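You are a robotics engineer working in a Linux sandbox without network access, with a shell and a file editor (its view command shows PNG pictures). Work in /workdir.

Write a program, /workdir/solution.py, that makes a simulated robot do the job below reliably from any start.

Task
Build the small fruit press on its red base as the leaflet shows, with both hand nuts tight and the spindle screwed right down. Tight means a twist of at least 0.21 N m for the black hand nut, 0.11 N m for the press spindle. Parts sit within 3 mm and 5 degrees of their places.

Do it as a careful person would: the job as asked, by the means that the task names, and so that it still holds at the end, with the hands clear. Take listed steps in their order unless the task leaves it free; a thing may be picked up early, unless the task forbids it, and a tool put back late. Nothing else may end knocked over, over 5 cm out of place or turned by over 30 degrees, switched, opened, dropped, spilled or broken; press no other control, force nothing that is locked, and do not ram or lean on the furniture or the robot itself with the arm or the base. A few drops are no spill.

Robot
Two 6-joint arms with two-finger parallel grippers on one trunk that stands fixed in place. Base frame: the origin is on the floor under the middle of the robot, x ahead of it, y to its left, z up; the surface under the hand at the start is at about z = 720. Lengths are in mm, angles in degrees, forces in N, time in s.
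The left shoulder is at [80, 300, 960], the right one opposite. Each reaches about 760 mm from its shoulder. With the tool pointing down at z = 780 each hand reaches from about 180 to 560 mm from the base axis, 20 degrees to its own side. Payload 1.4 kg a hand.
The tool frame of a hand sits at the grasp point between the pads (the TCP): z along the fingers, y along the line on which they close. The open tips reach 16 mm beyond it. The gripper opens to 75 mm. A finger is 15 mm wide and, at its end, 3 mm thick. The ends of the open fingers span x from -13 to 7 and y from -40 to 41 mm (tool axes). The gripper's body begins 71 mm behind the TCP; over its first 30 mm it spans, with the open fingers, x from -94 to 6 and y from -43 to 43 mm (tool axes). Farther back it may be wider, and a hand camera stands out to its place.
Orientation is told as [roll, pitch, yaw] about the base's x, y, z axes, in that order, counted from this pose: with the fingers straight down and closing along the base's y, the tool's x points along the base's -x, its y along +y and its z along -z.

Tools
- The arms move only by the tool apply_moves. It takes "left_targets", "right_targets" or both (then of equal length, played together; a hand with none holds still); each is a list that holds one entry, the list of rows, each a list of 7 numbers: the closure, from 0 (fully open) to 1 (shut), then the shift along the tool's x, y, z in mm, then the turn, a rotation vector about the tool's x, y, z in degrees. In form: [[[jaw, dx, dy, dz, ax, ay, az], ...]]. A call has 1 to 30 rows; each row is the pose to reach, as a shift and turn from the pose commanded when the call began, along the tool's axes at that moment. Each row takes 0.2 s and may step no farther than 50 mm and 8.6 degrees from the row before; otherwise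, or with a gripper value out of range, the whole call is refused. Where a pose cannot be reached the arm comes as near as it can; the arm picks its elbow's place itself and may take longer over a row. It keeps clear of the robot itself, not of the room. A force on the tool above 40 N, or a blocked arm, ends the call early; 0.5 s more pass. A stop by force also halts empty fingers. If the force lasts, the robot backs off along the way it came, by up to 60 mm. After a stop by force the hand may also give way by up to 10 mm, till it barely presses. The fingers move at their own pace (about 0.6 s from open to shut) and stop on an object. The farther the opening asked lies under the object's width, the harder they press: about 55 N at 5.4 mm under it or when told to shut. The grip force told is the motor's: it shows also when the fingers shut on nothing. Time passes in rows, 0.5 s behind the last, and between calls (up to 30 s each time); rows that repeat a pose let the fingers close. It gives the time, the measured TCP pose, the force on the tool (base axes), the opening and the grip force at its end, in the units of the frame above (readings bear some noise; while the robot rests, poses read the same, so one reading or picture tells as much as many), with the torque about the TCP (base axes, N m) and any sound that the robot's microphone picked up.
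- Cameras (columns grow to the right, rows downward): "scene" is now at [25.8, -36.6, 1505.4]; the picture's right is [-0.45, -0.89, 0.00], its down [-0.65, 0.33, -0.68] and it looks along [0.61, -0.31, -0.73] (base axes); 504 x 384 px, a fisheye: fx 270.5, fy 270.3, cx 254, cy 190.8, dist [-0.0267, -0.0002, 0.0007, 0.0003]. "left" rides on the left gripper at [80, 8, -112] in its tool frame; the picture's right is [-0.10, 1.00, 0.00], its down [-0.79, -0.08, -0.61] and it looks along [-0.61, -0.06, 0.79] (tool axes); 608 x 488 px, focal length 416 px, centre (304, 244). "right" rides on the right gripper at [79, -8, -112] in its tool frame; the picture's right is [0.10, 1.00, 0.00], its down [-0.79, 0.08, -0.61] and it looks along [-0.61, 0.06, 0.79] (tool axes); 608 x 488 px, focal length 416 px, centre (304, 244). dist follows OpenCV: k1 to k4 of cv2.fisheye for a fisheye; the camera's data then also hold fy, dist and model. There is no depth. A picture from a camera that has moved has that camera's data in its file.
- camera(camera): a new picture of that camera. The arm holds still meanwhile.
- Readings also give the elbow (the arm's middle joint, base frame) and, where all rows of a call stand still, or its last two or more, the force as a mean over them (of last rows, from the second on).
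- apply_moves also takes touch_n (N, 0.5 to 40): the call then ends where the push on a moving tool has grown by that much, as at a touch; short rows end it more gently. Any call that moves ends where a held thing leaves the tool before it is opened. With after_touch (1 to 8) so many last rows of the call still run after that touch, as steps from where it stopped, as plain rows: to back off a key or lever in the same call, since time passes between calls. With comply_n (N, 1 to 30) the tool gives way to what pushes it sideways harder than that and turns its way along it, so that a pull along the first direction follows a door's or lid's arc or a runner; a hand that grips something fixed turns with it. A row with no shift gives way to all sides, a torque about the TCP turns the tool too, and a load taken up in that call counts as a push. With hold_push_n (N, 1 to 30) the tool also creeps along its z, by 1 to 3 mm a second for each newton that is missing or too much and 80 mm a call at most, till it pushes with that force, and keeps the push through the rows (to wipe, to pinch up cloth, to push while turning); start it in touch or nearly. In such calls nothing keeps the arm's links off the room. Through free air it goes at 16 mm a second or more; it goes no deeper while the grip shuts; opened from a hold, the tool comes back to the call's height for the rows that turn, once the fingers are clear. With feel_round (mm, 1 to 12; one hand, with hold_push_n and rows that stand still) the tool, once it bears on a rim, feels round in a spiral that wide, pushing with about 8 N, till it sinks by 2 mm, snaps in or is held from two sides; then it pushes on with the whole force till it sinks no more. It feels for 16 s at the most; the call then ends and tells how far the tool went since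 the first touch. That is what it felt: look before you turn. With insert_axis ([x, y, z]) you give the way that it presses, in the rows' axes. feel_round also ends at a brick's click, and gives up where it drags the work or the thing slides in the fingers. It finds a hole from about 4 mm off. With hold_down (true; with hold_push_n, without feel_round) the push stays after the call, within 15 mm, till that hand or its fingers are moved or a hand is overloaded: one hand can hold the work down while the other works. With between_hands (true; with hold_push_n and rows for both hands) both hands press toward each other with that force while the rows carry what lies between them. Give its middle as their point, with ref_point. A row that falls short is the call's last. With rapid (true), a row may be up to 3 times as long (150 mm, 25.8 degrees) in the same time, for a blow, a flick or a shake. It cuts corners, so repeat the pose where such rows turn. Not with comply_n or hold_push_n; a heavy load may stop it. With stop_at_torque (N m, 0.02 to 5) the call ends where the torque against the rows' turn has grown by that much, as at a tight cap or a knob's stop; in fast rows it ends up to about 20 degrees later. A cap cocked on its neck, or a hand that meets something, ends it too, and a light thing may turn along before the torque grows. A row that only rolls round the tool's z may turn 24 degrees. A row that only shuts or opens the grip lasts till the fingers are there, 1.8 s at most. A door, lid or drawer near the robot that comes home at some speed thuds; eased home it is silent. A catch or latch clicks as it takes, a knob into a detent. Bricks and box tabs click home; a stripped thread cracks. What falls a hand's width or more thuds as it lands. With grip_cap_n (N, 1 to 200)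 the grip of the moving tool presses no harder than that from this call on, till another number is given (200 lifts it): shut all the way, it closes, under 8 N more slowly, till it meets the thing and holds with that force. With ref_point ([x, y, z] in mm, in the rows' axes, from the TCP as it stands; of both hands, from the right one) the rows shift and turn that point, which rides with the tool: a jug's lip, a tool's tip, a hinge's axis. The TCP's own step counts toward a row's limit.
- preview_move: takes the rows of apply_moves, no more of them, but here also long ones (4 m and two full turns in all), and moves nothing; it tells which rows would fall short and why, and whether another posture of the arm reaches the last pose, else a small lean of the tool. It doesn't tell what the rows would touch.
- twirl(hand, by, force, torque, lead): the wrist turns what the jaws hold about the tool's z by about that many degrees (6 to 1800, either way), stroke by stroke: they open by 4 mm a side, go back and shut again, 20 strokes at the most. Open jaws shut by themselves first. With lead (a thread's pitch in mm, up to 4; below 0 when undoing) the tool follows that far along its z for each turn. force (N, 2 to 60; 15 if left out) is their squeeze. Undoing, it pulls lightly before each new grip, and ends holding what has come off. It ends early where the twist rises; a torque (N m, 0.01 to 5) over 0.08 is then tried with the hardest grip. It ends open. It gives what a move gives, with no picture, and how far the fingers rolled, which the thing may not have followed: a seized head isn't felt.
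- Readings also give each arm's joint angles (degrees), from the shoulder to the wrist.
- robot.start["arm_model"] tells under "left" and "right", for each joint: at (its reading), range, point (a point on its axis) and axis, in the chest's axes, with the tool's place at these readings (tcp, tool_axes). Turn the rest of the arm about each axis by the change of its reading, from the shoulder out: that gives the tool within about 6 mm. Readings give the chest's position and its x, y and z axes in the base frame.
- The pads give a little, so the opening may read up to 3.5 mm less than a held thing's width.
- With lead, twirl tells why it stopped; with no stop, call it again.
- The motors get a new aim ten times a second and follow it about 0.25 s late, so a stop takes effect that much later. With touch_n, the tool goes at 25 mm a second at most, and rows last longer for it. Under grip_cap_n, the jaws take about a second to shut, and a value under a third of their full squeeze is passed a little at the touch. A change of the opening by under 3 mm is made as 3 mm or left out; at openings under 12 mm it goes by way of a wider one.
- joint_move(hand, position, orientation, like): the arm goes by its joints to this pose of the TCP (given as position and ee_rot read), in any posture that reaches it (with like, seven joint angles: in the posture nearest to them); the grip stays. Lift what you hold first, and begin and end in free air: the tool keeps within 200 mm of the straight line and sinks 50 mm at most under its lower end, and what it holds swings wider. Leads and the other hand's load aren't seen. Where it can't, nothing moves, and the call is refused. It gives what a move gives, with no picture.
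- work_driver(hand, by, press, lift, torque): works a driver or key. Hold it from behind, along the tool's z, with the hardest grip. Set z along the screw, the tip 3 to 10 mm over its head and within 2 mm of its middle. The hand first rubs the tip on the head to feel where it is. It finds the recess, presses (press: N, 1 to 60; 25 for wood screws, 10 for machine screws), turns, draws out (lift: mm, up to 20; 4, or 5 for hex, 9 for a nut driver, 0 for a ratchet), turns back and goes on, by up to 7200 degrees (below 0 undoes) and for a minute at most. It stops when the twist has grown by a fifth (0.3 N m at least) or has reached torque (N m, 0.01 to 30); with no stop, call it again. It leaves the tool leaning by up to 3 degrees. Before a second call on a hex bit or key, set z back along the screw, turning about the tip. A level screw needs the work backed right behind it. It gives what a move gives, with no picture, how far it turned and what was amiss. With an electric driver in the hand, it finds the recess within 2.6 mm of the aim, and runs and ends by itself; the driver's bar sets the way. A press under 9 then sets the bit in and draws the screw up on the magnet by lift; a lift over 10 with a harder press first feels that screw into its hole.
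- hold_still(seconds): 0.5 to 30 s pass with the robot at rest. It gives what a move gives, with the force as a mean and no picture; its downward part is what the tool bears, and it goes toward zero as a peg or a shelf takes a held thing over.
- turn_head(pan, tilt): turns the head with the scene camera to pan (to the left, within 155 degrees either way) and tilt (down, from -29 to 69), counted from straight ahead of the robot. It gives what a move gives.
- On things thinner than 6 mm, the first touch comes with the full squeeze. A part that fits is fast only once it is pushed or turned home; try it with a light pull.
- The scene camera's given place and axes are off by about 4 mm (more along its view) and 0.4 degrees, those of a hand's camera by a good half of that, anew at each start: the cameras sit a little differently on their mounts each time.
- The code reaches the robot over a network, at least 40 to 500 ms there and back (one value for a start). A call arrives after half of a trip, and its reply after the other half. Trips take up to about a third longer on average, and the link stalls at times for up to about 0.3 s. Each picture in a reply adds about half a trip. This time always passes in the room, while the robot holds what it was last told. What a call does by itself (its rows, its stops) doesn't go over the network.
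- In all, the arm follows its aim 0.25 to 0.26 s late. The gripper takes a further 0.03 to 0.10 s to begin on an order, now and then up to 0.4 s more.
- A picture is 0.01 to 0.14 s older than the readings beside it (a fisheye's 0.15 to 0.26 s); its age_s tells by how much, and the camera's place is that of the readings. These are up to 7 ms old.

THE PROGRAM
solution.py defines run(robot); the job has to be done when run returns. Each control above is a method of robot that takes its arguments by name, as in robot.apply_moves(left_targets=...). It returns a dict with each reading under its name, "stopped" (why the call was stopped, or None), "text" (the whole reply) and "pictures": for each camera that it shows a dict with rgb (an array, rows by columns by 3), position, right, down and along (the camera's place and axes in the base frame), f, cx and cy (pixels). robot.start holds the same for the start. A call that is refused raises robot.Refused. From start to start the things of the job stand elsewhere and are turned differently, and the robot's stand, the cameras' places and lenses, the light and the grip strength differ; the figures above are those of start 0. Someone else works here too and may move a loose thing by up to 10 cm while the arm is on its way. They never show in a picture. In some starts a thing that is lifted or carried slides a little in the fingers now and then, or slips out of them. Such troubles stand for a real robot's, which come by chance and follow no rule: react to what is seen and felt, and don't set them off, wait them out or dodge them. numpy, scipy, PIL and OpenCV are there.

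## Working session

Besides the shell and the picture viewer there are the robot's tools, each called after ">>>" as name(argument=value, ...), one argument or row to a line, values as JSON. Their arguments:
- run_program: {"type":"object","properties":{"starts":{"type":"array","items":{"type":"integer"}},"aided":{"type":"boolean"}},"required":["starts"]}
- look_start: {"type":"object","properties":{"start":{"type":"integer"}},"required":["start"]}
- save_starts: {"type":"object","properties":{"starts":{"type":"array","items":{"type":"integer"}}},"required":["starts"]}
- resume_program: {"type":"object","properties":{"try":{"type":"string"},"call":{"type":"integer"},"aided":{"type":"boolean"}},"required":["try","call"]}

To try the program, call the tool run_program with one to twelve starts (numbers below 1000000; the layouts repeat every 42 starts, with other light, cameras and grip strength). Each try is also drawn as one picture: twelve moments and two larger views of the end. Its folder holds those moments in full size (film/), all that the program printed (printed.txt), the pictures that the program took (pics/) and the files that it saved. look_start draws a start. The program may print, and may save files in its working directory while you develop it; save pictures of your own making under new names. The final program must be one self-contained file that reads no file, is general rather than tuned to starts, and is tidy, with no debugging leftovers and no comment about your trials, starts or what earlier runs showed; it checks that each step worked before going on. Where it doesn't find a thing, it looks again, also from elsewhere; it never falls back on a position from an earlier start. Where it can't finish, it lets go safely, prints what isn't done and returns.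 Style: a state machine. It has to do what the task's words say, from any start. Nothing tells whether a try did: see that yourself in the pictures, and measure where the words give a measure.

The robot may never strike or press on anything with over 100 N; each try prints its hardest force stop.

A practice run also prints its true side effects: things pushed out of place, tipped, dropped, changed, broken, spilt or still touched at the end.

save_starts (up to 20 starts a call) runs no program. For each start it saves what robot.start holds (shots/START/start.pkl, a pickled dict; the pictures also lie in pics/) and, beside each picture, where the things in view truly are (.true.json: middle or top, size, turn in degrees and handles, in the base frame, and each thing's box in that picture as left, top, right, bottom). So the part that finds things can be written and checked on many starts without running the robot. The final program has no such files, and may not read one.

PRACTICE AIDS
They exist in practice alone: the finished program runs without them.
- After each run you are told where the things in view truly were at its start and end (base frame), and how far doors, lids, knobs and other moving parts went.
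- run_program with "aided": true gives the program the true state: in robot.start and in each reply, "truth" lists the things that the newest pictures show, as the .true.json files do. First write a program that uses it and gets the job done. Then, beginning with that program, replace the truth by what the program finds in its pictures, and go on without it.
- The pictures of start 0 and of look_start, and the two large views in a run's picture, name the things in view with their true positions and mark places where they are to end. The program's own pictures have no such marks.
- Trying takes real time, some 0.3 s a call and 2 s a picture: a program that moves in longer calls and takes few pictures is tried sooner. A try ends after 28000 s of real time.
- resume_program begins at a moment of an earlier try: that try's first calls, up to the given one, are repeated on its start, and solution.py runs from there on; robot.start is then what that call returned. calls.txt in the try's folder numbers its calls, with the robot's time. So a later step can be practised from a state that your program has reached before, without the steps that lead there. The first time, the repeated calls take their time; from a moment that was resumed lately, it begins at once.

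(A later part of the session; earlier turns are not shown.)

```bash
cd /workdir; cat src/a_geom.py src/b_shape.py src/c_parts.py
```

```text
import itertools

import cv2
import numpy as np
from scipy.optimize import linear_sum_assignment
from scipy.spatial import ConvexHull
from scipy.spatial.transform import Rotation

# ---------------------------------------------------------------- rigid motions (mm, degrees)

X, Y, Z = np.eye(3)
DOWNWARD = np.diag([-1.0, 1.0, -1.0])


def unit(v):
    return v / np.maximum(np.linalg.norm(v, axis=-1, keepdims=True), 1e-12)


def rot(vector):
    return cv2.Rodrigues(np.radians(np.asarray(vector, float)))[0]


def rotvec(matrix):
    return Rotation.from_matrix(matrix[:3, :3]).as_rotvec(degrees=True)


def pose(position=(0, 0, 0), rotation=None):
    frame = np.eye(4)
    frame[:3, 3] = position
    if rotation is not None:
        frame[:3, :3] = rotation
    return frame


def upright(x, y, z, yaw=0.0):
    return pose((x, y, z), rot(Z * yaw))


def twist(vector):
    """The motion given by a shift and a rotation vector."""
    return pose(vector[:3], rot(vector[3:6]))


def untwist(frame):
    return np.r_[frame[:3, 3], rotvec(frame)]


def inv(frame):
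    return pose(-frame[:3, :3].T @ frame[:3, 3], frame[:3, :3].T)


def carry(frame, points):
    return np.asarray(points, float) @ frame[:3, :3].T + frame[:3, 3]


def shifted(frame, vector):
    return pose(frame[:3, 3] + vector, frame[:3, :3])


def turned(frame, vector, point):
    """The frame after a turn about a point of the frame it is given in."""
    return pose(point, rot(vector)) @ pose(-np.asarray(point, float)) @ frame


def yaw_of(frame):
    return np.degrees(np.arctan2(frame[1, 0], frame[0, 0]))


def lean_of(frame):
    return np.degrees(np.arccos(np.clip(frame[2, 2], -1, 1)))


def wrap(angle, period=360.0):
    return (angle + period / 2) % period - period / 2


def compass(angles):
    angles = np.radians(angles)
    return np.stack([np.cos(angles), np.sin(angles), np.zeros_like(angles)], -1)


# ---------------------------------------------------------------- shapes

ANY = np.zeros(3)
LIGHTER = unit(np.ones(3))
DARKER = -LIGHTER
REDDER = unit(np.array([0.5, -1.0, -0.3]))


class Shape:
    """Edge samples to be found in pictures, and convex solids that hide things and may be hit.

    Each sample has a tangent, a direction towards its own face, and the tint by which that face
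    differs from what lies across the edge. A sample with a radius lies on a rod's outline.
    """

    def __init__(self):
        self.points, self.tangents, self.sides, self.tints = (np.zeros((0, 3)) for _ in range(4))
        self.radii = np.zeros(0)
        self.solids = []

    def add(self, points, tangents, sides, tint, radius=0.0):
        for name, value in zip(("points", "tangents", "sides", "tints"), (points, tangents, sides, tint)):
            setattr(self, name, np.vstack([getattr(self, name), np.broadcast_to(value, points.shape)]))
        self.radii = np.r_[self.radii, np.full(len(points), radius)]

    def line(self, a, b, side, tint, count, radius=0.0):
        a, b = np.asarray(a, float), np.asarray(b, float)
        share = (np.arange(count)[:, None] + 0.75) / (count + 0.5)
        self.add(a + share * (b - a), unit(b - a), side, tint, radius)

    def rectangle(self, frame, half_x, half_y, tint, counts, inside=True):
        """The four edges of a rectangle; counts are the samples along x and along y."""
        for sign in (1, -1):
            way = -sign if inside else sign
            ends = carry(frame, [(-half_x, sign * half_y, 0), (half_x, sign * half_y, 0)])
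            self.line(*ends, way * frame[:3, 1], tint, counts[0])
            ends = carry(frame, [(sign * half_x, -half_y, 0), (sign * half_x, half_y, 0)])
            self.line(*ends, way * frame[:3, 0], tint, counts[1])

    def circle(self, centre, radius, tint, count, inside=True):
        out = compass((np.arange(count) + 0.5) * 360 / count)
        self.add(np.asarray(centre, float) + radius * out, np.cross(Z, out), -out if inside else out, tint)

    def outline(self, a, b, radius, tint, count):
        for sign in (1, -1):
            self.line(a, b, ANY, tint, count, sign * radius)

    def hull(self, corners):
        corners = np.asarray(corners, float)
        planes = np.unique(np.round(ConvexHull(corners).equations, 4), axis=0)
        middle = corners.mean(0)
        self.solids.append((planes, middle, np.linalg.norm(corners - middle, axis=1).max()))

    def box(self, frame, half_x, half_y, low, high):
        self.hull(carry(frame, list(itertools.product((-half_x, half_x), (-half_y, half_y), (low, high)))))

    def drum(self, x, y, radius, low, high):
        ring = radius * compass(np.arange(0, 360, 22.5)) + (x, y, 0)
        self.hull(np.vstack([ring + low * Z, ring + high * Z]))

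    def tube(self, inner, outer, low, high):
        for angle in range(0, 360, 15):
            ends = compass(np.array([angle, angle + 15.0]))
            self.hull([r * e + z * Z for r in (inner * 1.009, outer) for e in ends for z in (low, high)])

    def hides(self, points, eye, margin=-0.25):
        """Which points this shape hides from the eye (both in the shape's frame)."""
        hidden = np.zeros(len(points), bool)
        rays = eye - points
        ways = unit(rays)
        for planes, middle, radius in self.solids:
            near = np.linalg.norm(np.cross(ways, middle - eye), axis=1) < radius + max(margin, 0)
            near = np.flatnonzero(near & ~hidden)
            if len(near):
                height = points[near] @ planes[:, :3].T + planes[:, 3] - margin
                rate = rays[near] @ planes[:, :3].T
                cut = -height / np.where(np.abs(rate) < 1e-9, 1e-9, rate)
                enter = np.where(rate <= -1e-9, cut, 0).max(1)
                leave = np.where(rate > -1e-9, cut, 1).min(1)
                hidden[near[np.maximum(enter, 0) < np.minimum(leave, 1)]] = True
        return hidden

    def distance(self, points, beyond=40.0):
        """A lower bound of each point's distance from the shape, negative inside it."""
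        least = np.full(len(points), beyond)
        for planes, middle, radius in self.solids:
            near = np.flatnonzero(((points - middle) ** 2).sum(1) < (radius + beyond) ** 2)
            if len(near):
                least[near] = np.minimum(least[near], (points[near] @ planes[:, :3].T + planes[:, 3]).max(1))
        return least

    def seen_from(self, eye):
        """The samples and their sides, with the rods' outlines as they lie for this eye."""
        points, sides = self.points.copy(), self.sides.copy()
        rods = self.radii != 0
        axis, radius = self.tangents[rods], self.radii[rods, None]
        toward = eye - points[rods]
        toward -= axis * (toward * axis).sum(1, keepdims=True)
        share = np.minimum(np.abs(radius) / np.linalg.norm(toward, axis=1, keepdims=True), 0.99)
        out = np.sign(radius) * np.cross(axis, unit(toward)) * np.sqrt(1 - share ** 2) + unit(toward) * share
        points[rods] += np.abs(radius) * out
        sides[rods] = -out
        return points, sides


# ---------------------------------------------------------------- the kit (each frame at the part's foot)

TABLE = 720.0
FLOOR = 26.0
POCKET_RADIUS = 64.0
POST = 105.0
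SHOULDER = 175.0
STEM_TOP = 129.3
BAR_HEIGHT = 18.0
HANDLE = 63.0
SLOT_STEP = 43.0
SLOTS = [pose((SLOT_STEP * slot, 0, 8)) for slot in range(-2, 3)]


def make_base():
    shape = Shape()
    for angle in range(0, 360, 36):
        frame = upright(0, 0, 0, angle)
        out, along = frame[:3, 0], frame[:3, 1]
        for radius, way in ((54.3, 1), (56.5, -1), (71.55, 1), (73.6, -1)):
            shape.line(*carry(frame, [(radius, -15, 49.2), (radius, 15, 49.2)]), way * out, LIGHTER, 7)
        shape.line(*carry(frame, [(54.65, -15, 25.05), (54.65, 15, 25.05)]), Z, DARKER, 5)
        for sign, (width, way) in itertools.product((1, -1), ((15.7, 1), (18.35, -1))):
            ends = carry(frame, [(59, sign * width, 47), (70, sign * width, 47)])
            shape.line(*ends, sign * way * along, LIGHTER, 3)
        for sign in (1, -1):
            shape.box(frame @ pose((POCKET_RADIUS, sign * 17.0, 0)), 9, 1.33, 20, 47)
            shape.box(frame @ pose((POCKET_RADIUS + sign * 8.6, 0, 0)), 1.05, 15.6, 20, 49.2)
    shape.circle((0, 0, 37.15), 89, ANY, 72)
    shape.circle((0, 0, 37.15), 84.7, LIGHTER, 72, inside=False)
    shape.tube(84.7, 89, 18, 37.15)
    shape.rectangle(pose((0, 0, 18.15)), 94.55, 124.05, ANY, (16, 20))
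    shape.box(np.eye(4), 94.55, 124.05, 0, 18.15)
    for y in (POST, -POST):
        shape.outline((0, y, 28), (0, y, 172), 8.67, DARKER, 22)
        shape.circle((0, y, 174.05), 8.67, DARKER, 12)
        shape.outline((0, y, 178), (0, y, 198), 4.95, ANY, 5)
        shape.circle((0, y, 200.45), 4.95, ANY, 8)
        shape.drum(0, y, 8.67, 18, 174.05)
        shape.drum(0, y, 4.95, 174.05, 200.45)
    return shape


def make_stave():
    shape = Shape()
    for a, b in itertools.product((1, -1), repeat=2):
        shape.line((a * 5.9, b * 15.45, 0), (a * 5.9, b * 15.45, 94.6), ANY, ANY, 20)
        shape.line((a * 5.9, b * 15.45, 94.6), (a * 3.1, b * 15.45, 100), ANY, ANY, 2)
    for a in (1, -1):
        for x, z in ((5.9, 94.6), (3.1, 100), (5.9, 0)):
            shape.line((a * x, -15.45, z), (a * x, 15.45, z), ANY, ANY, 7)
        shape.line((-3.1, a * 15.45, 100), (3.1, a * 15.45, 100), ANY, ANY, 2)
    shape.hull([(a * x, b * 15.45, z) for a in (1, -1) for b in (1, -1) for x, z in ((5.9, 0), (5.9, 94.6), (3.1, 100))])
    return shape


def make_rack():
    shape = Shape()
    ends = [-105] + [SLOT_STEP * slot + side * 6.5 for slot in range(-2, 3) for side in (-1, 1)] + [105]
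    for low, high in zip(ends[::2], ends[1::2]):
        block = pose(((low + high) / 2, 0, 26))
        shape.rectangle(block, (high - low) / 2, 21, LIGHTER, (4, 6))
        shape.box(block, (high - low) / 2, 21, -18, 0)
    shape.box(np.eye(4), 105, 22, 0, 8)
    return shape


def make_full_rack():
    shape, stave = make_rack(), make_stave()
    for slot in SLOTS:
        shape.add(carry(slot, stave.points), stave.tangents, stave.sides, ANY)
        shape.box(slot, 5.9, 15.45, 0, 97)
    return shape


def make_hoop():
    shape = Shape()
    shape.circle((0, 0, 20), 76.5, DARKER, 60)
    shape.circle((0, 0, 0), 76.5, ANY, 60)
    shape.circle((0, 0, 20), 60.8, ANY, 60, inside=False)
    shape.circle((0, 0, 0), 74, ANY, 60, inside=False)
    shape.tube(60.8, 76.5, 15, 20)
    shape.tube(73.8, 76.5, 0, 20)
    return shape


def make_plunger():
    shape = Shape()
    for radius, z, count in ((52, 2.5, 40), (52, 15.6, 40), (50, 17.7, 40), (13.9, 17.7, 16), (13.9, STEM_TOP, 20),
                             (6.2, STEM_TOP, 12), (4.8, 139, 12)):
        shape.circle((0, 0, z), radius, ANY, count)
    shape.outline((0, 0, 18), (0, 0, STEM_TOP), 13.9, ANY, 24)
    shape.outline((0, 0, STEM_TOP), (0, 0, 137.5), 6.2, ANY, 3)
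    shape.drum(0, 0, 52, 0, 15.6)
    shape.drum(0, 0, 13.9, 15.6, STEM_TOP)
    shape.drum(0, 0, 6.2, STEM_TOP, 137.5)
    return shape


def make_cap():
    shape = Shape()
    shape.circle((0, 0, 0), 15, ANY, 32)
    shape.circle((0, 0, 14), 14.1, ANY, 32)
    shape.outline((0, 0, 0), (0, 0, 13), 15, ANY, 5)
    shape.drum(0, 0, 15, 0, 13.2)
    return shape


def make_bar():
    shape = Shape()
    shape.rectangle(pose((0, 0, BAR_HEIGHT)), 122, 16.85, ANY, (40, 8))
    shape.rectangle(pose(0.8 * Z), 122, 16.85, ANY, (40, 8))
    for x, radius in ((POST, 5.45), (-POST, 5.45), (0, 6.45)):
        shape.circle((x, 0, BAR_HEIGHT), radius, DARKER, 16)
    shape.box(np.eye(4), 122, 17, 0, BAR_HEIGHT)
    return shape


def make_nut():
    shape = Shape()
    shape.circle((0, 0, 6), 16, ANY, 32)
    shape.circle((0, 0, 20), 15.9, ANY, 32)
    shape.circle((0, 0, 20), 5.1, ANY, 16)
    shape.outline((0, 0, 6), (0, 0, 20), 16, DARKER, 5)
    shape.drum(0, 0, 16, 6, 20)
    shape.drum(0, 0, 11, 0, 6)
    return shape


def make_spindle():
    shape = Shape()
    shape.circle((0, 0, 54), 13.8, ANY, 28)
    shape.circle((0, 0, 72), 13.8, ANY, 28)
    shape.outline((0, 0, 54), (0, 0, 72), 13.8, DARKER, 6)
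    shape.outline((0, 0, 2), (0, 0, 54), 5.9, ANY, 14)
    for sign in (1, -1):
        shape.outline((sign * 14, 0, HANDLE), (sign * 34.5, 0, HANDLE), 5.9, DARKER, 8)
    shape.drum(0, 0, 13.8, 54, 72)
    shape.drum(0, 0, 5.9, 0, 54)
    shape.hull([(x, 5.9 * y, HANDLE + 5.9 * z) for y, z, _ in compass(np.arange(0, 360, 30)) for x in (-36, 36)])
    return shape


def make_holder():
    shape = Shape()
    shape.drum(0, 0, 16, 0, 25)
    return shape


def make_fingers(opening):
    """The fingers' outline, as the hand's own camera sees it, in the tool's frame."""
    shape = Shape()
    for sign in (1, -1):
        tip, knee, root, back_tip, back_root = (
            (x, sign * (opening / 2 + y), z) for x, y, z in
            ((6.3, 2.4, 15), (6.3, 7.45, -12.67), (6.3, 22.26, -48), (-9.5, 0.5, 15), (-47, 1.75, -33)))
        shape.line(tip, knee, -sign * Y, DARKER, 10)
        shape.line(knee, root, -sign * Y, DARKER, 14)
        shape.line(back_tip, back_root, sign * Y, DARKER, 14)
    return shape


def finger_sections(opening):
    """For each finger, the corners of its cross-sections from the tip back."""
    sections = ((15.5, -8.5, 2.4), (-12.7, -31, 7.5), (-48, -64, 22.3), (-64, -74, 23))
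    return np.array([[[(x, sign * (opening / 2 + y), z) for x, y in ((6.3, 0), (6.3, thick), (back, thick), (back, 0))]
                      for z, back, thick in sections] for sign in (1, -1)])


def make_gripper(opening):
    shape = Shape()
    for finger in finger_sections(opening):
        shape.hull(finger[:2].reshape(-1, 3))
        shape.hull(finger[1:].reshape(-1, 3))
    shape.box(pose((-42, 0, 0)), 52, 45, -100, -60)
    return shape
```

```bash
cd /workdir; cat src/d_view.py src/e_chain.py
```

```text
# ---------------------------------------------------------------- finding shapes in pictures

EDGE_STRENGTH = 0.035
BINS = 16


class View:
    """One picture with its lens."""

    def __init__(self, picture):
        self.rgb = cv2.GaussianBlur(np.asarray(picture["rgb"], np.float32), (0, 0), 0.6)
        self.height, self.width = self.rgb.shape[:2]
        self.focal = np.array([picture["f"], picture.get("fy", picture["f"])])
        self.centre = np.array([picture["cx"], picture["cy"]]) - 0.5
        self.bend = picture["dist"] if picture.get("model") == "fisheye" else None
        axes = np.array([picture[key] for key in ("right", "down", "along")], float).T
        self.told = pose(picture["position"], Rotation.from_matrix(axes).as_matrix())
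        self.floor = 0.2 * float(self.rgb.mean())
        self.maps = {}

    def project(self, points):
        flat = points[..., :2] / np.maximum(points[..., 2:], 1.0)
        if self.bend is not None:
            r = np.maximum(np.linalg.norm(flat, axis=-1, keepdims=True), 1e-9)
            angle = np.arctan(r)
            flat = flat / r * angle * (1 + sum(k * angle ** (2 * i + 2) for i, k in enumerate(self.bend)))
        return flat * self.focal + self.centre

    def within(self, pixels, border=3):
        return ((pixels > border) & (pixels < (self.width - 1 - border, self.height - 1 - border))).all(-1)

    def colours(self, pixels):
        pixels = np.asarray(pixels, np.float32)
        grid = pixels.reshape(len(pixels), -1, 2)
        found = cv2.remap(self.rgb, grid, None, cv2.INTER_LINEAR, borderMode=cv2.BORDER_REPLICATE)
        return found.reshape(pixels.shape[:-1] + (3,))

    def edges(self, c, s, tint=ANY):
        """How much each pixel looks like an edge of this tint whose normal is (c, s)."""
        if "slopes" not in self.maps:
            level = cv2.GaussianBlur(self.rgb.mean(2), (0, 0), 2)[..., None] + self.floor
            self.maps["slopes"] = [cv2.Sobel(self.rgb, cv2.CV_32F, 1 - i, i) / 8 / level for i in (0, 1)]
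        gx, gy = self.maps["slopes"]
        across, along = gx * c + gy * s, gy * c - gx * s
        if tint.any():
            across, along = across @ tint.astype(np.float32), np.abs(along @ tint.astype(np.float32))
        else:
            across, along = np.linalg.norm(across, axis=2), np.linalg.norm(along, axis=2)
        clean = np.maximum(across - 1.5 * along, 0)
        return clean / (clean + 2 * EDGE_STRENGTH)

    def edge_map(self, tint, sector):
        key = (tuple(tint), sector if tint.any() else sector % (BINS // 2))
        if key not in self.maps:
            normal = compass(sector * 360.0 / BINS)[:2].astype(np.float32)
            self.maps[key] = cv2.GaussianBlur(self.edges(*normal, tint), (0, 0), 1.0)
        return self.maps[key]


class Trace:
    """The visible edge samples of a shape in a view.

    The shape's frame and those of the screens, (shape, frame, margin), are in the camera's frame.
    """

    def __init__(self, view, shape, frame, screens=(), border=3):
        self.view = view
        eye = inv(frame)[:3, 3]
        points, sides = shape.seen_from(eye)
        placed = carry(frame, points)
        pixels = view.project(placed)
        along = view.project(carry(frame, points + 0.5 * shape.tangents)) - pixels
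        scale = 0.5 * view.focal[0] / np.linalg.norm(placed, axis=1)
        keep = (placed[:, 2] > 20) & view.within(pixels, border) & (np.linalg.norm(along, axis=1) > 0.2 * scale)
        keep[keep] = ~shape.hides(points[keep], eye)
        for screen, where, margin in screens:
            back = inv(where)
            keep[keep] = ~screen.hides(carry(back, placed[keep]), back[:3, 3], margin)
        normals = unit(along)[:, ::-1] * (1, -1)
        own = view.project(carry(frame, points + 0.5 * sides)) - pixels
        normals *= np.where((own * normals).sum(1) < 0, -1, 1)[:, None]
        self.index = np.flatnonzero(keep)
        self.points, self.pixels, self.normals = points[keep], pixels[keep], normals[keep]
        self.tints = shape.tints[keep]

    def offsets(self, frame):
        """How far each sample moves along its normal when the shape goes to this frame."""
        return ((self.view.project(carry(frame, self.points)) - self.pixels) * self.normals).sum(1)

    def scan(self, reach):
        """Finds the edges that cross each sample's normal."""
        steps = np.arange(-np.ceil(reach) - 1.0, np.ceil(reach) + 1.01, 0.5)
        if not len(self.points):
            self.places = self.strengths = np.zeros((0, 1))
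            return
        line = self.pixels[:, None] + steps[:, None] * self.normals[:, None]
        beside = (self.normals[:, ::-1] * (1, -1))[:, None]
        profile = sum(self.view.colours(line + k * beside) for k in (-1.5, -0.5, 0.5, 1.5)) / 4
        slope = profile[:, 2:] - profile[:, :-2]
        slope[:, 1:-1] = (slope[:, :-2] + 2 * slope[:, 1:-1] + slope[:, 2:]) / 4
        signed = self.tints.any(1)[:, None]
        slope = np.where(signed, (slope * self.tints[:, None]).sum(2), np.linalg.norm(slope, axis=2))
        before, here, after = slope[:, :-2], slope[:, 1:-1], slope[:, 2:]
        peak = (here > before) & (here >= after) & (here > 0)
        self.places = steps[2:-2] + 0.25 * (before - after) / np.minimum(before - 2 * here + after, -1e-6) * peak
        self.strengths = peak * here / (profile[:, 2:-2].mean(2) + self.view.floor)

    def match(self, offsets, spread):
        """The likeliest edge for each sample, and the weight it deserves."""
        merit = self.strengths / (self.strengths + 4 * EDGE_STRENGTH)
        best = (merit * np.exp(-0.5 * ((self.places - offsets[:, None]) / spread) ** 2)).argmax(1)
        rows = np.arange(len(best))
        places, strengths = self.places[rows, best], self.strengths[rows, best]
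        weights = np.clip(strengths / EDGE_STRENGTH - 0.4, 0, 1)
        return places, weights * np.maximum(1 - ((places - offsets) / (2.5 * spread)) ** 2, 0) ** 2

    def votes(self, reach):
        """The mean edge response for every shift of the samples by up to reach pixels."""
        total = np.zeros((2 * reach + 1, 2 * reach + 1), np.float32)
        sectors = np.round(np.arctan2(self.normals[:, 1], self.normals[:, 0]) * BINS / (2 * np.pi)).astype(int)
        for (u, v), tint, sector in zip(np.round(self.pixels).astype(int), self.tints, sectors % BINS):
            left, top = max(u - reach, 0), max(v - reach, 0)
            part = self.view.edge_map(tint, sector)[top:max(v + reach + 1, 0), left:max(u + reach + 1, 0)]
            left, top = left - u + reach, top - v + reach
            total[top:top + part.shape[0], left:left + part.shape[1]] += part
        return total / max(len(self.pixels), 1)


class Fit:
    """Adjusts parameters, under a Gaussian prior about zero, till shapes lie on a view's edges.

    scene(parameters) gives the shapes' frames in the camera's frame; the shapes hide each other.
    """

    def __init__(self, view, shapes, scene, sigma, screens=(), start=None):
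        self.view, self.shapes, self.scene, self.screens = view, shapes, scene, list(screens)
        self.sigma = np.asarray(sigma, float)
        self.x = np.zeros(len(self.sigma)) if start is None else np.array(start, float)
        self.covariance = np.diag(self.sigma ** 2)
        self.found = self.expected = np.zeros(len(shapes))

    def traces(self, border=3):
        frames = self.scene(self.x)
        bodies = [(shape, frame, -0.25) for shape, frame in zip(self.shapes, frames)]
        return [Trace(self.view, shape, frame, bodies[:i] + bodies[i + 1:] + self.screens, border)
                for i, (shape, frame, _) in enumerate(bodies)]

    def slopes(self, measure):
        here = measure(self.x)
        return here, np.array([(measure(self.x + 0.01 * e) - here) / 0.01 for e in np.eye(len(self.x))]).T

    def step(self, slopes, misses, weights):
        normal = slopes.T @ (slopes * weights[:, None]) + np.diag(self.sigma ** -2)
        self.covariance = np.linalg.inv(normal)
        self.x = self.x + self.covariance @ (slopes.T @ (weights * misses) - self.x / self.sigma ** 2)

    def search(self, reach, starts=None, which=0):
        """Slides one shape over the picture from each start and moves it to the best place."""
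        best = (-1.0, self.x, None, None)
        for start in [self.x] if starts is None else starts:
            self.x = np.array(start, float)
            trace = self.traces()[which]
            if len(trace.points) >= 8:
                votes = trace.votes(reach)
                v, u = np.unravel_index(votes.argmax(), votes.shape)
                if votes[v, u] > best[0]:
                    best = (float(votes[v, u]), self.x, trace, np.array([u, v]) - reach)
        score, self.x, trace, shift = best
        if trace is not None:
            goal = (trace.pixels + shift).ravel()
            for _ in range(3):
                here, slopes = self.slopes(
                    lambda x: self.view.project(carry(self.scene(x)[which], trace.points)).ravel())
                self.step(slopes, goal - here, np.full(len(goal), 10.0 / len(goal)))
        return score

    def refine(self, spreads=(3.0, 1.5, 0.8, 0.6)):
        for spread in spreads:
            traces = self.traces()
            for trace in traces:
                trace.scan(2.5 * spread + 1)

            def measure(x):
                return np.concatenate([t.offsets(frame) for t, frame in zip(traces, self.scene(x))])

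            for _ in range(4):
                pairs = [t.match(t.offsets(frame), spread) for t, frame in zip(traces, self.scene(self.x))]
                places, weights = (np.concatenate(column) for column in zip(*pairs))
                here, slopes = self.slopes(measure)
                self.step(slopes, places - here, weights / (2 * spread) ** 2)
        self.found = np.array([(weights > 0.3).sum() for _, weights in pairs])
        self.expected = np.array([len(weights) for _, weights in pairs])
        return self

    @property
    def share(self):
        """For each shape, the part of its visible samples that lie on edges."""
        return self.found / np.maximum(self.expected, 1)


# ---------------------------------------------------------------- arm kinematics and calibration

LEVER = np.array([1, 1, 1, 200, 200, 200.0])


class Chain:
    """An arm's kinematics as its motors tell them. Works on stacks of joint vectors."""

    def __init__(self, start, side):
        model = start["arm_model"][side]
        chest = pose(start["chest position"], Rotation.from_matrix(np.transpose(start["chest axes"])).as_matrix())
        real = np.linalg.norm(model["axis"], axis=1) > 0.5
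        self.rest = np.array(model["at"])[real]
        self.low, self.high = (np.array(model["range"])[real] + (1, -1)).T
        self.points = carry(chest, np.array(model["point"])[real])
        self.axes = unit(np.array(model["axis"])[real] @ chest[:3, :3].T)
        self.tool = chest @ pose(model["tcp"], Rotation.from_matrix(np.transpose(model["tool_axes"])).as_matrix())

    def links(self, joints):
        """The tool's frames, and the joints' axes and points."""
        angles = np.radians(np.atleast_2d(joints) - self.rest)[..., None, None]
        frame = np.tile(np.eye(4), (len(angles), 1, 1))
        axes, points = [], []
        for i, (axis, point) in enumerate(zip(self.axes, self.points)):
            axes.append(frame[:, :3, :3] @ axis)
            points.append(frame[:, :3, :3] @ point + frame[:, :3, 3])
            spin = np.zeros((4, 4))
            spin[:3, :3] = np.cross(np.eye(3), axis)
            spin[:3, 3] = np.cross(point, axis)
            frame = frame @ (np.eye(4) + np.sin(angles[:, i]) * spin + (1 - np.cos(angles[:, i])) * (spin @ spin))
        return frame @ self.tool, np.stack(axes, 1), np.stack(points, 1)

    def forward(self, joints):
        frames = self.links(joints)[0]
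        return frames if np.ndim(joints) > 1 else frames[0]

    def solve(self, frames, seed):
        """The joints nearest to the seed for each frame, and by how much they miss it."""
        goals = np.reshape(frames, (-1, 4, 4))
        joints = np.array(np.broadcast_to(seed, (len(goals), 6)), float)
        miss = np.full(len(goals), np.inf)
        for _ in range(30):
            busy = np.flatnonzero(miss > 0.01)
            if not len(busy):
                break
            tool, axes, points = self.links(joints[busy])
            turn = Rotation.from_matrix(goals[busy, :3, :3] @ tool[:, :3, :3].transpose(0, 2, 1)).as_rotvec()
            error = np.hstack([goals[busy, :3, 3] - tool[:, :3, 3], turn]) * LEVER
            miss[busy] = np.linalg.norm(error, axis=1)
            rates = np.concatenate([np.cross(axes, tool[:, None, :3, 3] - points), axes], 2) * LEVER
            step = np.linalg.solve(rates @ rates.transpose(0, 2, 1) + 25 * np.eye(6), rates @ error[..., None])
            step = np.degrees(step[..., 0])
            step /= np.maximum(np.abs(step).max(1, keepdims=True) / 25, 1)
            joints[busy] = np.clip(joints[busy] + step, self.low, self.high)
        return (joints, miss) if np.ndim(frames) > 2 else (joints[0], miss[0])

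    def slack(self, joints):
        """How many degrees the tightest joint has left; a stretched elbow counts as tight."""
        return (np.minimum(joints - self.low, self.high - joints) - (3, 3, 20, 3, 3, 3)).min(-1)

    def weight(self, joints):
        """The rough torque of the arm's own weight on each joint."""
        tool, axes, points = self.links(joints)
        hand = tool[:, :3, 3] + tool[:, :3, :3] @ (-40, 0, -100)
        masses = [(1.4, (points[:, 1] + points[:, 2]) / 2), (1.0, (points[:, 2] + points[:, 3]) / 2),
                  (0.45, points[:, 4]), (0.4, points[:, 5]), (0.75, hand)]
        torque = np.zeros((len(tool), 6))
        for link, (mass, place) in enumerate(masses, 2):
            levers = np.cross(place[:, None] - points[:, :link], -Z)
            torque[:, :link] += 0.00981 * mass * (axes[:, :link] * levers).sum(2)
        return torque


class Calibration:
    """Where the hand and its camera truly are, learnt from pictures of the press's base.

    Parameters: joint offsets, joint scale errors, sag under weight, the arm's footing, the hand's seat.
    """

    SIGMA = np.r_[1.5, 1.5, 1.5, 3, 3, 3, [0.3] * 6, 0.01, 0.08, 0.2, 0.3, 0.2, 0.01, 8, 8, 5, 0.8, 0.8, 0.5,
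                  1, 1, 1, 0.2, 0.2, 0.2]
    SCATTER = np.array([0.4, 0.4, 0.4, 0.07, 0.07, 0.07])

    def __init__(self, chain, mount):
        self.chain, self.mount = chain, mount
        self.x = np.zeros(len(self.SIGMA))
        self.covariance = np.diag(self.SIGMA ** 2)
        self.sightings = []

    def bends(self, joints, x):
        sag = self.chain.weight(joints) - (0, 8.5, 5.6, 0.5, 0, 0)
        return x[:6] + x[6:12] * np.radians(joints - self.chain.rest) + x[12:18] * sag

    def footing(self, x):
        return pose(self.chain.points[0]) @ twist(x[18:24]) @ pose(-self.chain.points[0])

    def true(self, joints, x=None):
        """The tool's true frames for joints as they are read."""
        x = self.x if x is None else x
        frames = self.footing(x) @ self.chain.forward(joints + self.bends(np.atleast_2d(joints), x)) @ twist(x[24:])
        return frames if np.ndim(joints) > 1 else frames[0]

    def joints(self, frames, seed):
        """The joints to be read when the tool truly is at these frames, and the misses."""
        goals = inv(self.footing(self.x)) @ np.reshape(frames, (-1, 4, 4)) @ inv(twist(self.x[24:]))
        bent, miss = self.chain.solve(goals, seed)
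        joints = bent - self.bends(bent - self.bends(bent, self.x), self.x)
        return (joints, miss) if np.ndim(frames) > 2 else (joints[0], miss[0])

    def misses(self, joints, cameras, x):
        off = np.linalg.inv(cameras) @ self.true(joints, x) @ self.mount
        return np.hstack([off[:, :3, 3], Rotation.from_matrix(off[:, :3, :3]).as_rotvec(degrees=True)])

    def doubt(self, joints):
        """For each joint vector, the standard deviations of the camera's pose, as a twist in its own frame."""
        joints = np.atleast_2d(joints)
        cameras = self.true(joints) @ self.mount
        slopes = np.stack([self.misses(joints, cameras, x) for x in self.x + 0.01 * np.eye(len(self.x))], 2) / 0.01
        return np.sqrt((slopes @ self.covariance * slopes).sum(2) + self.SCATTER ** 2)

    def learn(self, joints, camera, covariance):
        """Adds a measured camera pose and fits the parameters anew."""
        weight = np.linalg.cholesky(np.linalg.inv(covariance + np.diag(self.SCATTER ** 2))).T
        self.sightings.append((joints, camera, weight))
        joints, cameras, weights = (np.array(column) for column in zip(*self.sightings))

        def weighed(x):
            return (weights @ self.misses(joints, cameras, x)[..., None])[..., 0]

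        for turn in range(3):
            here = weighed(self.x)
            trust = np.repeat(1 / np.sqrt(1 + (turn > 0) * (here ** 2).sum(1) / 16), 6)
            slopes = np.array([weighed(x) - here for x in self.x + 0.01 * np.eye(len(self.x))]) / 0.01
            slopes = slopes.reshape(len(self.x), -1) * trust
            self.covariance = np.linalg.inv(slopes @ slopes.T + np.diag(self.SIGMA ** -2))
            self.x = self.x - self.covariance @ (slopes @ (trust * here.ravel()) + self.x / self.SIGMA ** 2)


class Friction:
    """How far each joint's command must lead the joint: a droop, and a drag in the way it moves."""

    def __init__(self):
        self.state = np.c_[np.zeros(6), (0.28, 0.3, 0.15, 0.2, 0.3, 0.2)]
        self.covariance = np.tile(np.diag([0.3, 0.1]) ** 2, (6, 1, 1))

    def bounded(self, lead):
        droop, drag = self.state.T
        return np.clip(lead, droop - drag, droop + drag)

    def lead(self, lead, step):
        """The lead that a step of the joints calls for, given the lead before it."""
        droop, drag = self.state.T
        return lead + (droop + drag * np.sign(step) - lead) * np.minimum(np.abs(step) / 0.12, 1)

    def learn(self, lead, step):
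        """Takes in the lead seen after a move through free air that ended with this step."""
        self.covariance += np.diag([0.07, 0.015]) ** 2
        for joint in np.flatnonzero(np.abs(step) > 0.15):
            slope = np.array([1, np.sign(step[joint])])
            spread = self.covariance[joint] @ slope
            gain = spread / (slope @ spread + 0.13 ** 2)
            self.state[joint] += gain * np.clip(lead[joint] - slope @ self.state[joint], -1.2, 1.2)
            self.covariance[joint] -= np.outer(gain, spread)
        self.state[:, 1] = np.clip(self.state[:, 1], 0.05, 0.8)
```

```bash
cd /workdir; cat src/f_arm.py
```

```text
# ---------------------------------------------------------------- the room as far as it is known, and the arms

GEAR_PLAY = 0.1
STIFFNESS = np.array([1.4, 1.4, 1.4, 0.175, 0.175, 0.175])


class Trouble(Exception):
    """A step did not go as it should."""


class Stopped(Trouble):
    """A move ended early."""


class Thing:
    def __init__(self, name, shape, frame, built=False):
        self.name, self.shape, self.frame, self.built = name, shape, frame, built


class Room:
    """The things found so far. Whatever lies beyond the kit's area counts as occupied, and so does
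    the area itself, up to the height of the clutter, till it has been surveyed."""

    def __init__(self):
        body = Shape()
        body.box(np.eye(4), 122, 400, TABLE, 930)
        for y in (300, -300):
            body.drum(65, y, 65, 930, 1000)
        self.things, self.base = [Thing("robot", body, np.eye(4), True)], None
        self.far = self.right = self.left = 0.0
        self.clutter = 140.0

    def set_base(self, frame):
        self.base = Thing("base", make_base(), frame, True)
        self.things.insert(0, self.base)
        self.far, self.right, self.left = frame[0, 3] + 245, frame[1, 3] - 420, frame[1, 3] + 420

    def named(self, name):
        return [thing for thing in self.things if thing.name == name]

    def loose(self, name):
        return [thing for thing in self.named(name) if not thing.built]

    def add(self, thing):
        """Takes in a thing that was found, and widens the kit's area so that it lies within."""
        self.things.append(thing)
        x, y, _ = thing.frame[:3, 3]
        self.far, self.right, self.left = max(self.far, x + 60), min(self.right, y - 70), max(self.left, y + 70)

    def clearance(self, points, ignore=()):
        flat = points.reshape(-1, 3)
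        x, y, z = flat.T
        least = np.maximum(np.minimum(self.far - x, np.minimum(self.left - y, y - self.right)), z - TABLE - 240)
        least = np.minimum(np.maximum(least, 260 - x), z - TABLE - self.clutter)
        for thing in self.things:
            if thing not in ignore:
                least = np.minimum(least, thing.shape.distance(carry(inv(thing.frame), flat), 90.0))
        return least.reshape(points.shape[:-1])


def heading(yaw, tilt):
    """The tool's orientation: leaning forward by tilt, with forward turned left by yaw."""
    return rot(Z * yaw) @ rot(-Y * tilt) @ DOWNWARD


def between(a, b, shares):
    """Frames on the straight way from a to b."""
    turn = rotvec(inv(a) @ b)
    return np.array([pose(a[:3, 3] + s * (b[:3, 3] - a[:3, 3]), a[:3, :3] @ rot(s * turn)) for s in shares])


def eased(count):
    """Shares of a way that takes count rows at full pace, with a gentle start and end."""
    pace = np.r_[0.5, np.ones(count - 1), 0.4, 0.1] if count > 1 else np.ones(1)
    return np.cumsum(pace) / pace.sum()


def strides(frames, shift, turn):
    """How many rows of this shift or turn it takes from each frame to the next."""
    steps = np.array([untwist(inv(a) @ b) for a, b in zip(frames, frames[1:])])
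    return np.maximum(np.linalg.norm(steps[:, :3], axis=1) / shift, np.linalg.norm(steps[:, 3:], axis=1) / turn)


def hand_balls(opening):
    """Balls (x, y, z, radius) that stand for the hand in collision checks, in the tool's frame."""
    balls = []
    for finger in finger_sections(opening):
        for near, far, count in zip(finger, finger[1:], (5, 3, 2)):
            for share in np.arange(count) / count:
                ring = near + share * (far - near)
                steps = np.linspace(0, 1, 3 if count == 5 else 6)[:, None]
                for a, b in ((0, 3), (1, 2)):
                    balls += [(*point, 0.08 * max(-point[2] - 5, 0)) for point in ring[a] + steps * (ring[b] - ring[a])]
    balls += [(x, y, -78, 16) for x in np.linspace(-80, -6, 5) for y in np.linspace(-33, 33, 5)]
    balls += [(-44, 0, -115, 40), (-44, 0, -150, 40), (0, 0, -130, 18), (30, 0, -130, 18), (58, 0, -125, 18),
              (84, 0, -118, 20)]
    return np.array(balls)


class Arm:
    """One arm. Its joints are the motors' readings; its frames are true ones."""

    def __init__(self, robot, side, room):
        self.robot, self.side, self.room = robot, side, room
        self.chain = Chain(robot.start, side)
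        self.outward = np.sign(self.chain.points[0, 1])
        self.joints, self.slop = self.chain.rest, 0.0
        self.note(robot.start)
        self.told_mount = inv(self.chain.forward(self.joints)) @ View(robot.start["pictures"][side]).told
        self.calibration = Calibration(self.chain, self.told_mount)
        self.friction = Friction()
        self.wanted = self.command = self.joints
        self.bias = np.eye(4)
        self.closure = 0.0
        self.load = self.in_hand = None

    def note(self, reply):
        rotation = Rotation.from_euler("xyz", reply[self.side + "_ee_rot"], degrees=True).as_matrix() @ DOWNWARD
        self.locate(pose(reply[self.side + "_position"], rotation), np.delete(reply[self.side + "_joint angles"], 2))
        self.opening = reply[self.side + "_opening"]
        self.force = np.array(reply[self.side + "_wrist_force"])
        self.moment = np.array(reply[self.side + "_moment"])

    def locate(self, read, seed):
        """Takes in a read pose. The first joint's link trails its motor within the gear's play."""
        joints = self.chain.solve(read, seed)[0]
        self.slop = np.clip(joints[0] - self.joints[0], -GEAR_PLAY, GEAR_PLAY)
        joints[0] -= self.slop
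        self.joints = joints

    def frame_at(self, joints):
        return self.bias @ self.calibration.true(joints)

    @property
    def tool(self):
        return self.frame_at(self.joints)

    @property
    def eye(self):
        return self.tool @ self.calibration.mount

    def look(self):
        view = View(self.robot.camera(camera=self.side)["pictures"][self.side])
        self.locate(view.told @ inv(self.told_mount), self.joints)
        return view

    def bearing(self, point):
        """The direction from the shoulder to a point."""
        x, y = (point - self.chain.points[0])[:2]
        return np.degrees(np.arctan2(y, x))

    def reach(self, frames):
        """The joints for each frame, and the degrees they have to spare (negative if out of reach)."""
        joints, miss = self.calibration.joints(frames, self.chain.rest)
        return joints, np.where(miss < 0.2, self.chain.slack(joints), -99.0)

    def clearance(self, joints, opening=None, ignore=(), laden=True):
        """For each joint vector, how far the hand, the forearm and the load stay from the room's things."""
        joints = np.atleast_2d(joints)
        balls = hand_balls(self.opening if opening is None else opening)
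        if self.load and laden:
            skin = carry(self.in_hand, self.load.shape.points)
            balls = np.vstack([balls, np.c_[skin, np.abs(self.load.shape.radii)]])
        tools, pivots = self.calibration.true(joints), self.chain.links(joints)[2]
        points = balls[:, :3] @ tools[:, :3, :3].transpose(0, 2, 1) + tools[:, None, :3, 3]
        forearm = pivots[:, 3:4] + np.linspace(0, 0.6, 4)[:, None] * (pivots[:, 2:3] - pivots[:, 3:4])
        points = np.concatenate([points, forearm, pivots[:, 4:]], 1)
        radii = np.r_[balls[:, 3], [45.0] * 6]
        return (self.room.clearance(points, (self.load, *ignore)) - radii).min(1)

    def column(self, frame, lowest=0.0):
        """Of the frames straight over this one, the lowest that is well clear of the room, else the best in reach."""
        rises = lowest + np.arange(0, 150, 10.0)
        frames = np.array([shifted(frame, rise * Z) for rise in rises])
        joints, slack = self.reach(frames)
        count = max(np.cumprod(slack > 3).sum(), 1)
        room, rises = self.clearance(joints[:count]), rises[:count]
        return frames[np.where(room >= 25, 1000 - rises, room + 0.08 * rises).argmax()]

    def send(self, commands, **options):
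        """Runs one row for each joint command, or more where the step is long. Raises Stopped if the arm is."""
        commands = np.vstack([self.command, np.clip(commands, self.chain.low, self.chain.high)])
        counts = strides(self.chain.forward(commands), 45, 8).astype(int) + 1
        commands = np.vstack([np.linspace(a, b, count + 1)[1:] for a, b, count in zip(commands, commands[1:], counts)])
        for first in range(0, len(commands), 20):
            chunk = commands[first:first + 20]
            back = inv(self.chain.forward(self.command))
            rows = [[self.closure, *untwist(back @ frame).tolist()] for frame in self.chain.forward(chunk)]
            reply = self.robot.apply_moves(**{self.side + "_targets": [rows]}, **options)
            self.note(reply)
            self.command = chunk[-1]
            emptied = self.load and self.opening < 5
            if reply["stopped"] or emptied or "out of reach" in reply["text"]:
                self.wanted, self.command = self.joints, self.joints + np.eye(6)[0] * self.slop
                LOG('STOP', reply["stopped"], [l for l in reply["text"].split('\n') if 'reach' in l])
                raise Stopped(f"the {self.side} arm was stopped: {reply['stopped'] or ('emptied' if emptied else 'out of reach')}")

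    def follow(self, path, free=True, **options):
        """Leads the joints along a path: in free air from where they are, else from where they should be."""
        last = self.joints if free else self.wanted
        lead, commands, run = self.friction.bounded(self.command - last), [], np.zeros(6)
        for joints in path:
            lead = self.friction.lead(lead, joints - last)
            run = np.where(run * (joints - last) < 0, 0, run) + joints - last
            commands.append(joints + lead)
            last = joints
        self.wanted = last
        self.send(commands, **options)
        if free:
            self.friction.learn(self.command - self.joints, run)

    def bear(self, frames, point, forces):
        """Goes through the frames with the joints strained so that a point of the tool pushes with these forces."""
        path = self.path_through(frames)
        tools, axes, pivots = self.chain.links(path + self.calibration.bends(path, self.calibration.x))
        levers = (tools[:, :3, :3] @ point + tools[:, :3, 3])[:, None] - pivots
        torques = (np.cross(axes, levers) * np.reshape(forces, (-1, 1, 3))).sum(2) / 1000
        self.follow(path + torques / STIFFNESS, False)

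    def path_through(self, frames):
        path, miss = self.calibration.joints(inv(self.bias) @ np.asarray(frames), self.joints)
        if miss.max() > 10:
            raise Trouble(f"the {self.side} arm can't reach there")
        return path

    def go(self, goal, pace=22.0, free=True):
        """Goes straight to the goal, by at most pace mm a row."""
        start = self.tool if free else self.frame_at(self.wanted)
        count = int(strides([start, goal], pace, 6)[0]) + 1
        self.follow(self.path_through(between(start, goal, eased(count))), free)

    def settle(self, goal, within=0.6, pace=22.0, tries=4):
        """Goes to the goal through free air and corrects what is left over."""
        for _ in range(tries):
            self.go(goal, pace)
            if np.abs((self.tool - goal)[:3, 3] * (1, 1, 0.6)).max() < within:
                break

    def route(self, goal):
        """A joint path to the goal by two corners, which are moved about till it keeps clear of the room."""
        start = self.joints
        ends = self.clearance([start, goal])

        def rated(detour):
            corners = [start, *np.clip(detour + (start, goal), self.chain.low + 4, self.chain.high - 4), goal]
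            path = np.vstack([np.linspace(a, b, int(np.abs((b - a) * (1, 1, 1, .5, .5, .4)).max() / 1.5) + 2)
                              for a, b in zip(corners, corners[1:])])
            places = self.chain.forward(path)[:, :3, 3]
            gone = np.r_[0, np.cumsum(np.linalg.norm(np.diff(places, axis=0), axis=1))]
            wanted = np.minimum(25, np.minimum(ends[0] + 0.15 * gone, ends[1] + 0.15 * (gone[-1] - gone)) - 2)
            return (self.clearance(path) - np.minimum(wanted, 0.75 * wanted)).min(), detour, path

        lifts = [np.array([0, -1.0, 0, 0.5, 0, 0]) * k for k in (0, 7, 14, 24)] + [np.array([0, -22, 12, 8, 0, 0.0])]
        detours = sorted(map(np.array, itertools.product(lifts, lifts)), key=lambda pair: np.abs(pair).sum())
        best, dice = rated(detours[0]), np.random.default_rng(0)
        for turn in range(1, 150):
            if best[0] >= 0:
                break
            nudge = dice.normal(0, dice.choice((3, 10)), (2, 6)) * (dice.random((2, 1)) < 0.7)
            best = max(best, rated(detours[turn] if turn < len(detours) else best[1] + nudge), key=lambda way: way[0])
        LOG('  route', turn, best[0], ends)
        if best[0] < -8:
            raise Trouble(f"no clear way for the {self.side} arm")
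        return best[2]

    def travel(self, goal):
        """Goes to the goal frame by a clear way."""
        joints, slack = self.reach(goal)
        if slack < -4:
            raise Trouble(f"the {self.side} arm can't reach there")
        path = self.route(joints)
        gone = np.r_[0, np.cumsum(strides(self.chain.forward(path), 32 if self.load else 38, 7) + 1e-9)]
        marks = eased(int(gone[-1]) + 1) * gone[-1]
        self.bias = np.eye(4)
        self.follow(np.array([np.interp(marks, gone, column) for column in path.T]).T)

    def back_off(self, distance=45.0):
        """Draws the hand back along its fingers, or more steeply where that is out of reach."""
        frames = np.array([shifted(self.tool, share * distance * unit(lift * Z - self.tool[:3, 2]))
                           for share in (1, 0.7) for lift in (0, 1, 10)])
        self.go(frames[np.minimum(self.reach(frames)[1], 2).argmax()], 10)

    def relax(self):
        self.follow([self.joints] * 2, False)

    def set_opening(self, opening, **options):
        """Moves the fingers, with the arm at ease where it is."""
        self.closure = float(np.clip(1 - opening / 75.0, 0, 1))
        self.follow([self.joints] * 3, **options)

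    def viewpoint(self, point, yaw, tilt, distance):
        """The tool's frame from which the camera sees the point, beside the fingers, at this distance."""
        spot = self.calibration.mount[:3, 3] + distance * unit(np.array([-0.38, 0, 1]))
        rotation = heading(self.bearing(point) + yaw, tilt)
        return pose(point - rotation @ spot, rotation)

    def lookout(self, point, yaw, tilt, distance):
        """Of the viewpoints that are well in reach and clear, the nearest to the one asked."""
        choices = np.array(list(itertools.product(range(-60, 61, 15), range(0, 45, 5), distance + np.array([-60, -20, 20]))))
        frames = np.array([self.viewpoint(point, *choice) for choice in choices])
        joints, slack = self.reach(frames)
        merit = 3 * np.minimum(slack, 8) + np.minimum(self.clearance(joints), 35)
        return frames[(merit - np.abs(choices - (yaw, tilt, distance)) @ (0.1, 0.2, 0.04)).argmax()]

    def screens(self, ignore=()):
        """Everything that may hide something from the hand's camera."""
        back, hand = inv(self.eye), inv(self.calibration.mount)
        found = [(make_gripper(self.opening), hand, 1.5)]
        return found + [(thing.shape, hand @ self.in_hand if thing is self.load else back @ thing.frame, 1.5)
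                        for thing in self.room.things if thing not in ignore]

    def park(self):
        if self.outward * self.tool[1, 3] < 450 or self.tool[2, 3] < TABLE + 280:
            self.travel(pose((240, self.outward * 480, TABLE + 310), heading(self.outward * 45, 10)))

    def find_mount(self, view):
        """Finds where the camera sits on the hand, from the fingers' outline."""
        mount = self.told_mount
        fit = Fit(view, [make_fingers(self.opening)], lambda x: [inv(mount @ twist(x))], [2, 2, 3, 0.2, 0.2, 0.2])
        fit.search(20)
        fit.refine((4, 2, 1, 0.6))
        LOG('mount', fit.x, fit.share)
        if fit.share[0] > 0.8:
            self.calibration.mount = mount @ twist(fit.x)
        return fit.share[0] > 0.8

    def sight_base(self, view):
        """Measures the camera's pose from the base in the view, and from the crossbar once that is on.

        An empty hand that sees enough of it learns from that for good.
        """
        marks = [self.room.base] + [thing for thing in self.room.named("crossbar") if thing.built]
        eye, doubt = self.eye, self.calibration.doubt(self.joints)[0]
        fit = Fit(view, [mark.shape for mark in marks], lambda x: [inv(eye @ twist(x)) @ mark.frame for mark in marks],
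                  3 * doubt, self.screens(marks))
        if doubt[3:].max() > 0.4:
            fit.search(70, [(0, 0, 0, 0, 0, roll) for roll in doubt[5] * np.linspace(-2, 2, 5)])
            fit.refine((5, 3))
        fit.refine()
        LOG('  base', self.side, fit.x, fit.found, fit.share)
        if fit.found.sum() < max(20, 0.65 * fit.expected.sum()):
            return False
        if not self.load and fit.found[0] >= 60:
            self.calibration.learn(self.joints, eye @ twist(fit.x), 4 * fit.covariance)
        self.bias = eye @ twist(fit.x) @ inv(self.calibration.true(self.joints) @ self.calibration.mount)
        return True

    def calibrate(self, count):
        """Looks at the base from the places of which the calibration knows least, till it has so many sightings."""
        centre = self.room.base.frame[:3, 3] + 60 * Z
        frames = np.array([self.viewpoint(centre, yaw, tilt, distance) for yaw in range(-80, 81, 20)
                           for tilt in (5, 15, 25, 35, 45) for distance in (230, 270, 320, 380, 430)])
        joints, slack = self.reach(frames)
        merit = np.where((slack > 8) & (self.clearance(joints) > 35), 0.0, -np.inf)
        choice = (merit - np.abs(joints - self.chain.rest).sum(1) + 3 * self.clearance(joints)).argmax()
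        for _ in range(count + 6):
            if len(self.calibration.sightings) >= count:
                return
            if self.calibration.sightings:
                choice = (merit + np.linalg.norm(self.calibration.doubt(joints) / Calibration.SCATTER, axis=1)).argmax()
            merit[choice] = -np.inf
            self.travel(frames[choice])
            view = self.look()
            if self.calibration.mount is not self.told_mount or self.find_mount(view):
                self.sight_base(view)
            choice = (merit - np.abs(joints - self.joints).sum(1)).argmax()
        raise Trouble(f"the {self.side} hand's camera did not find the base")
```

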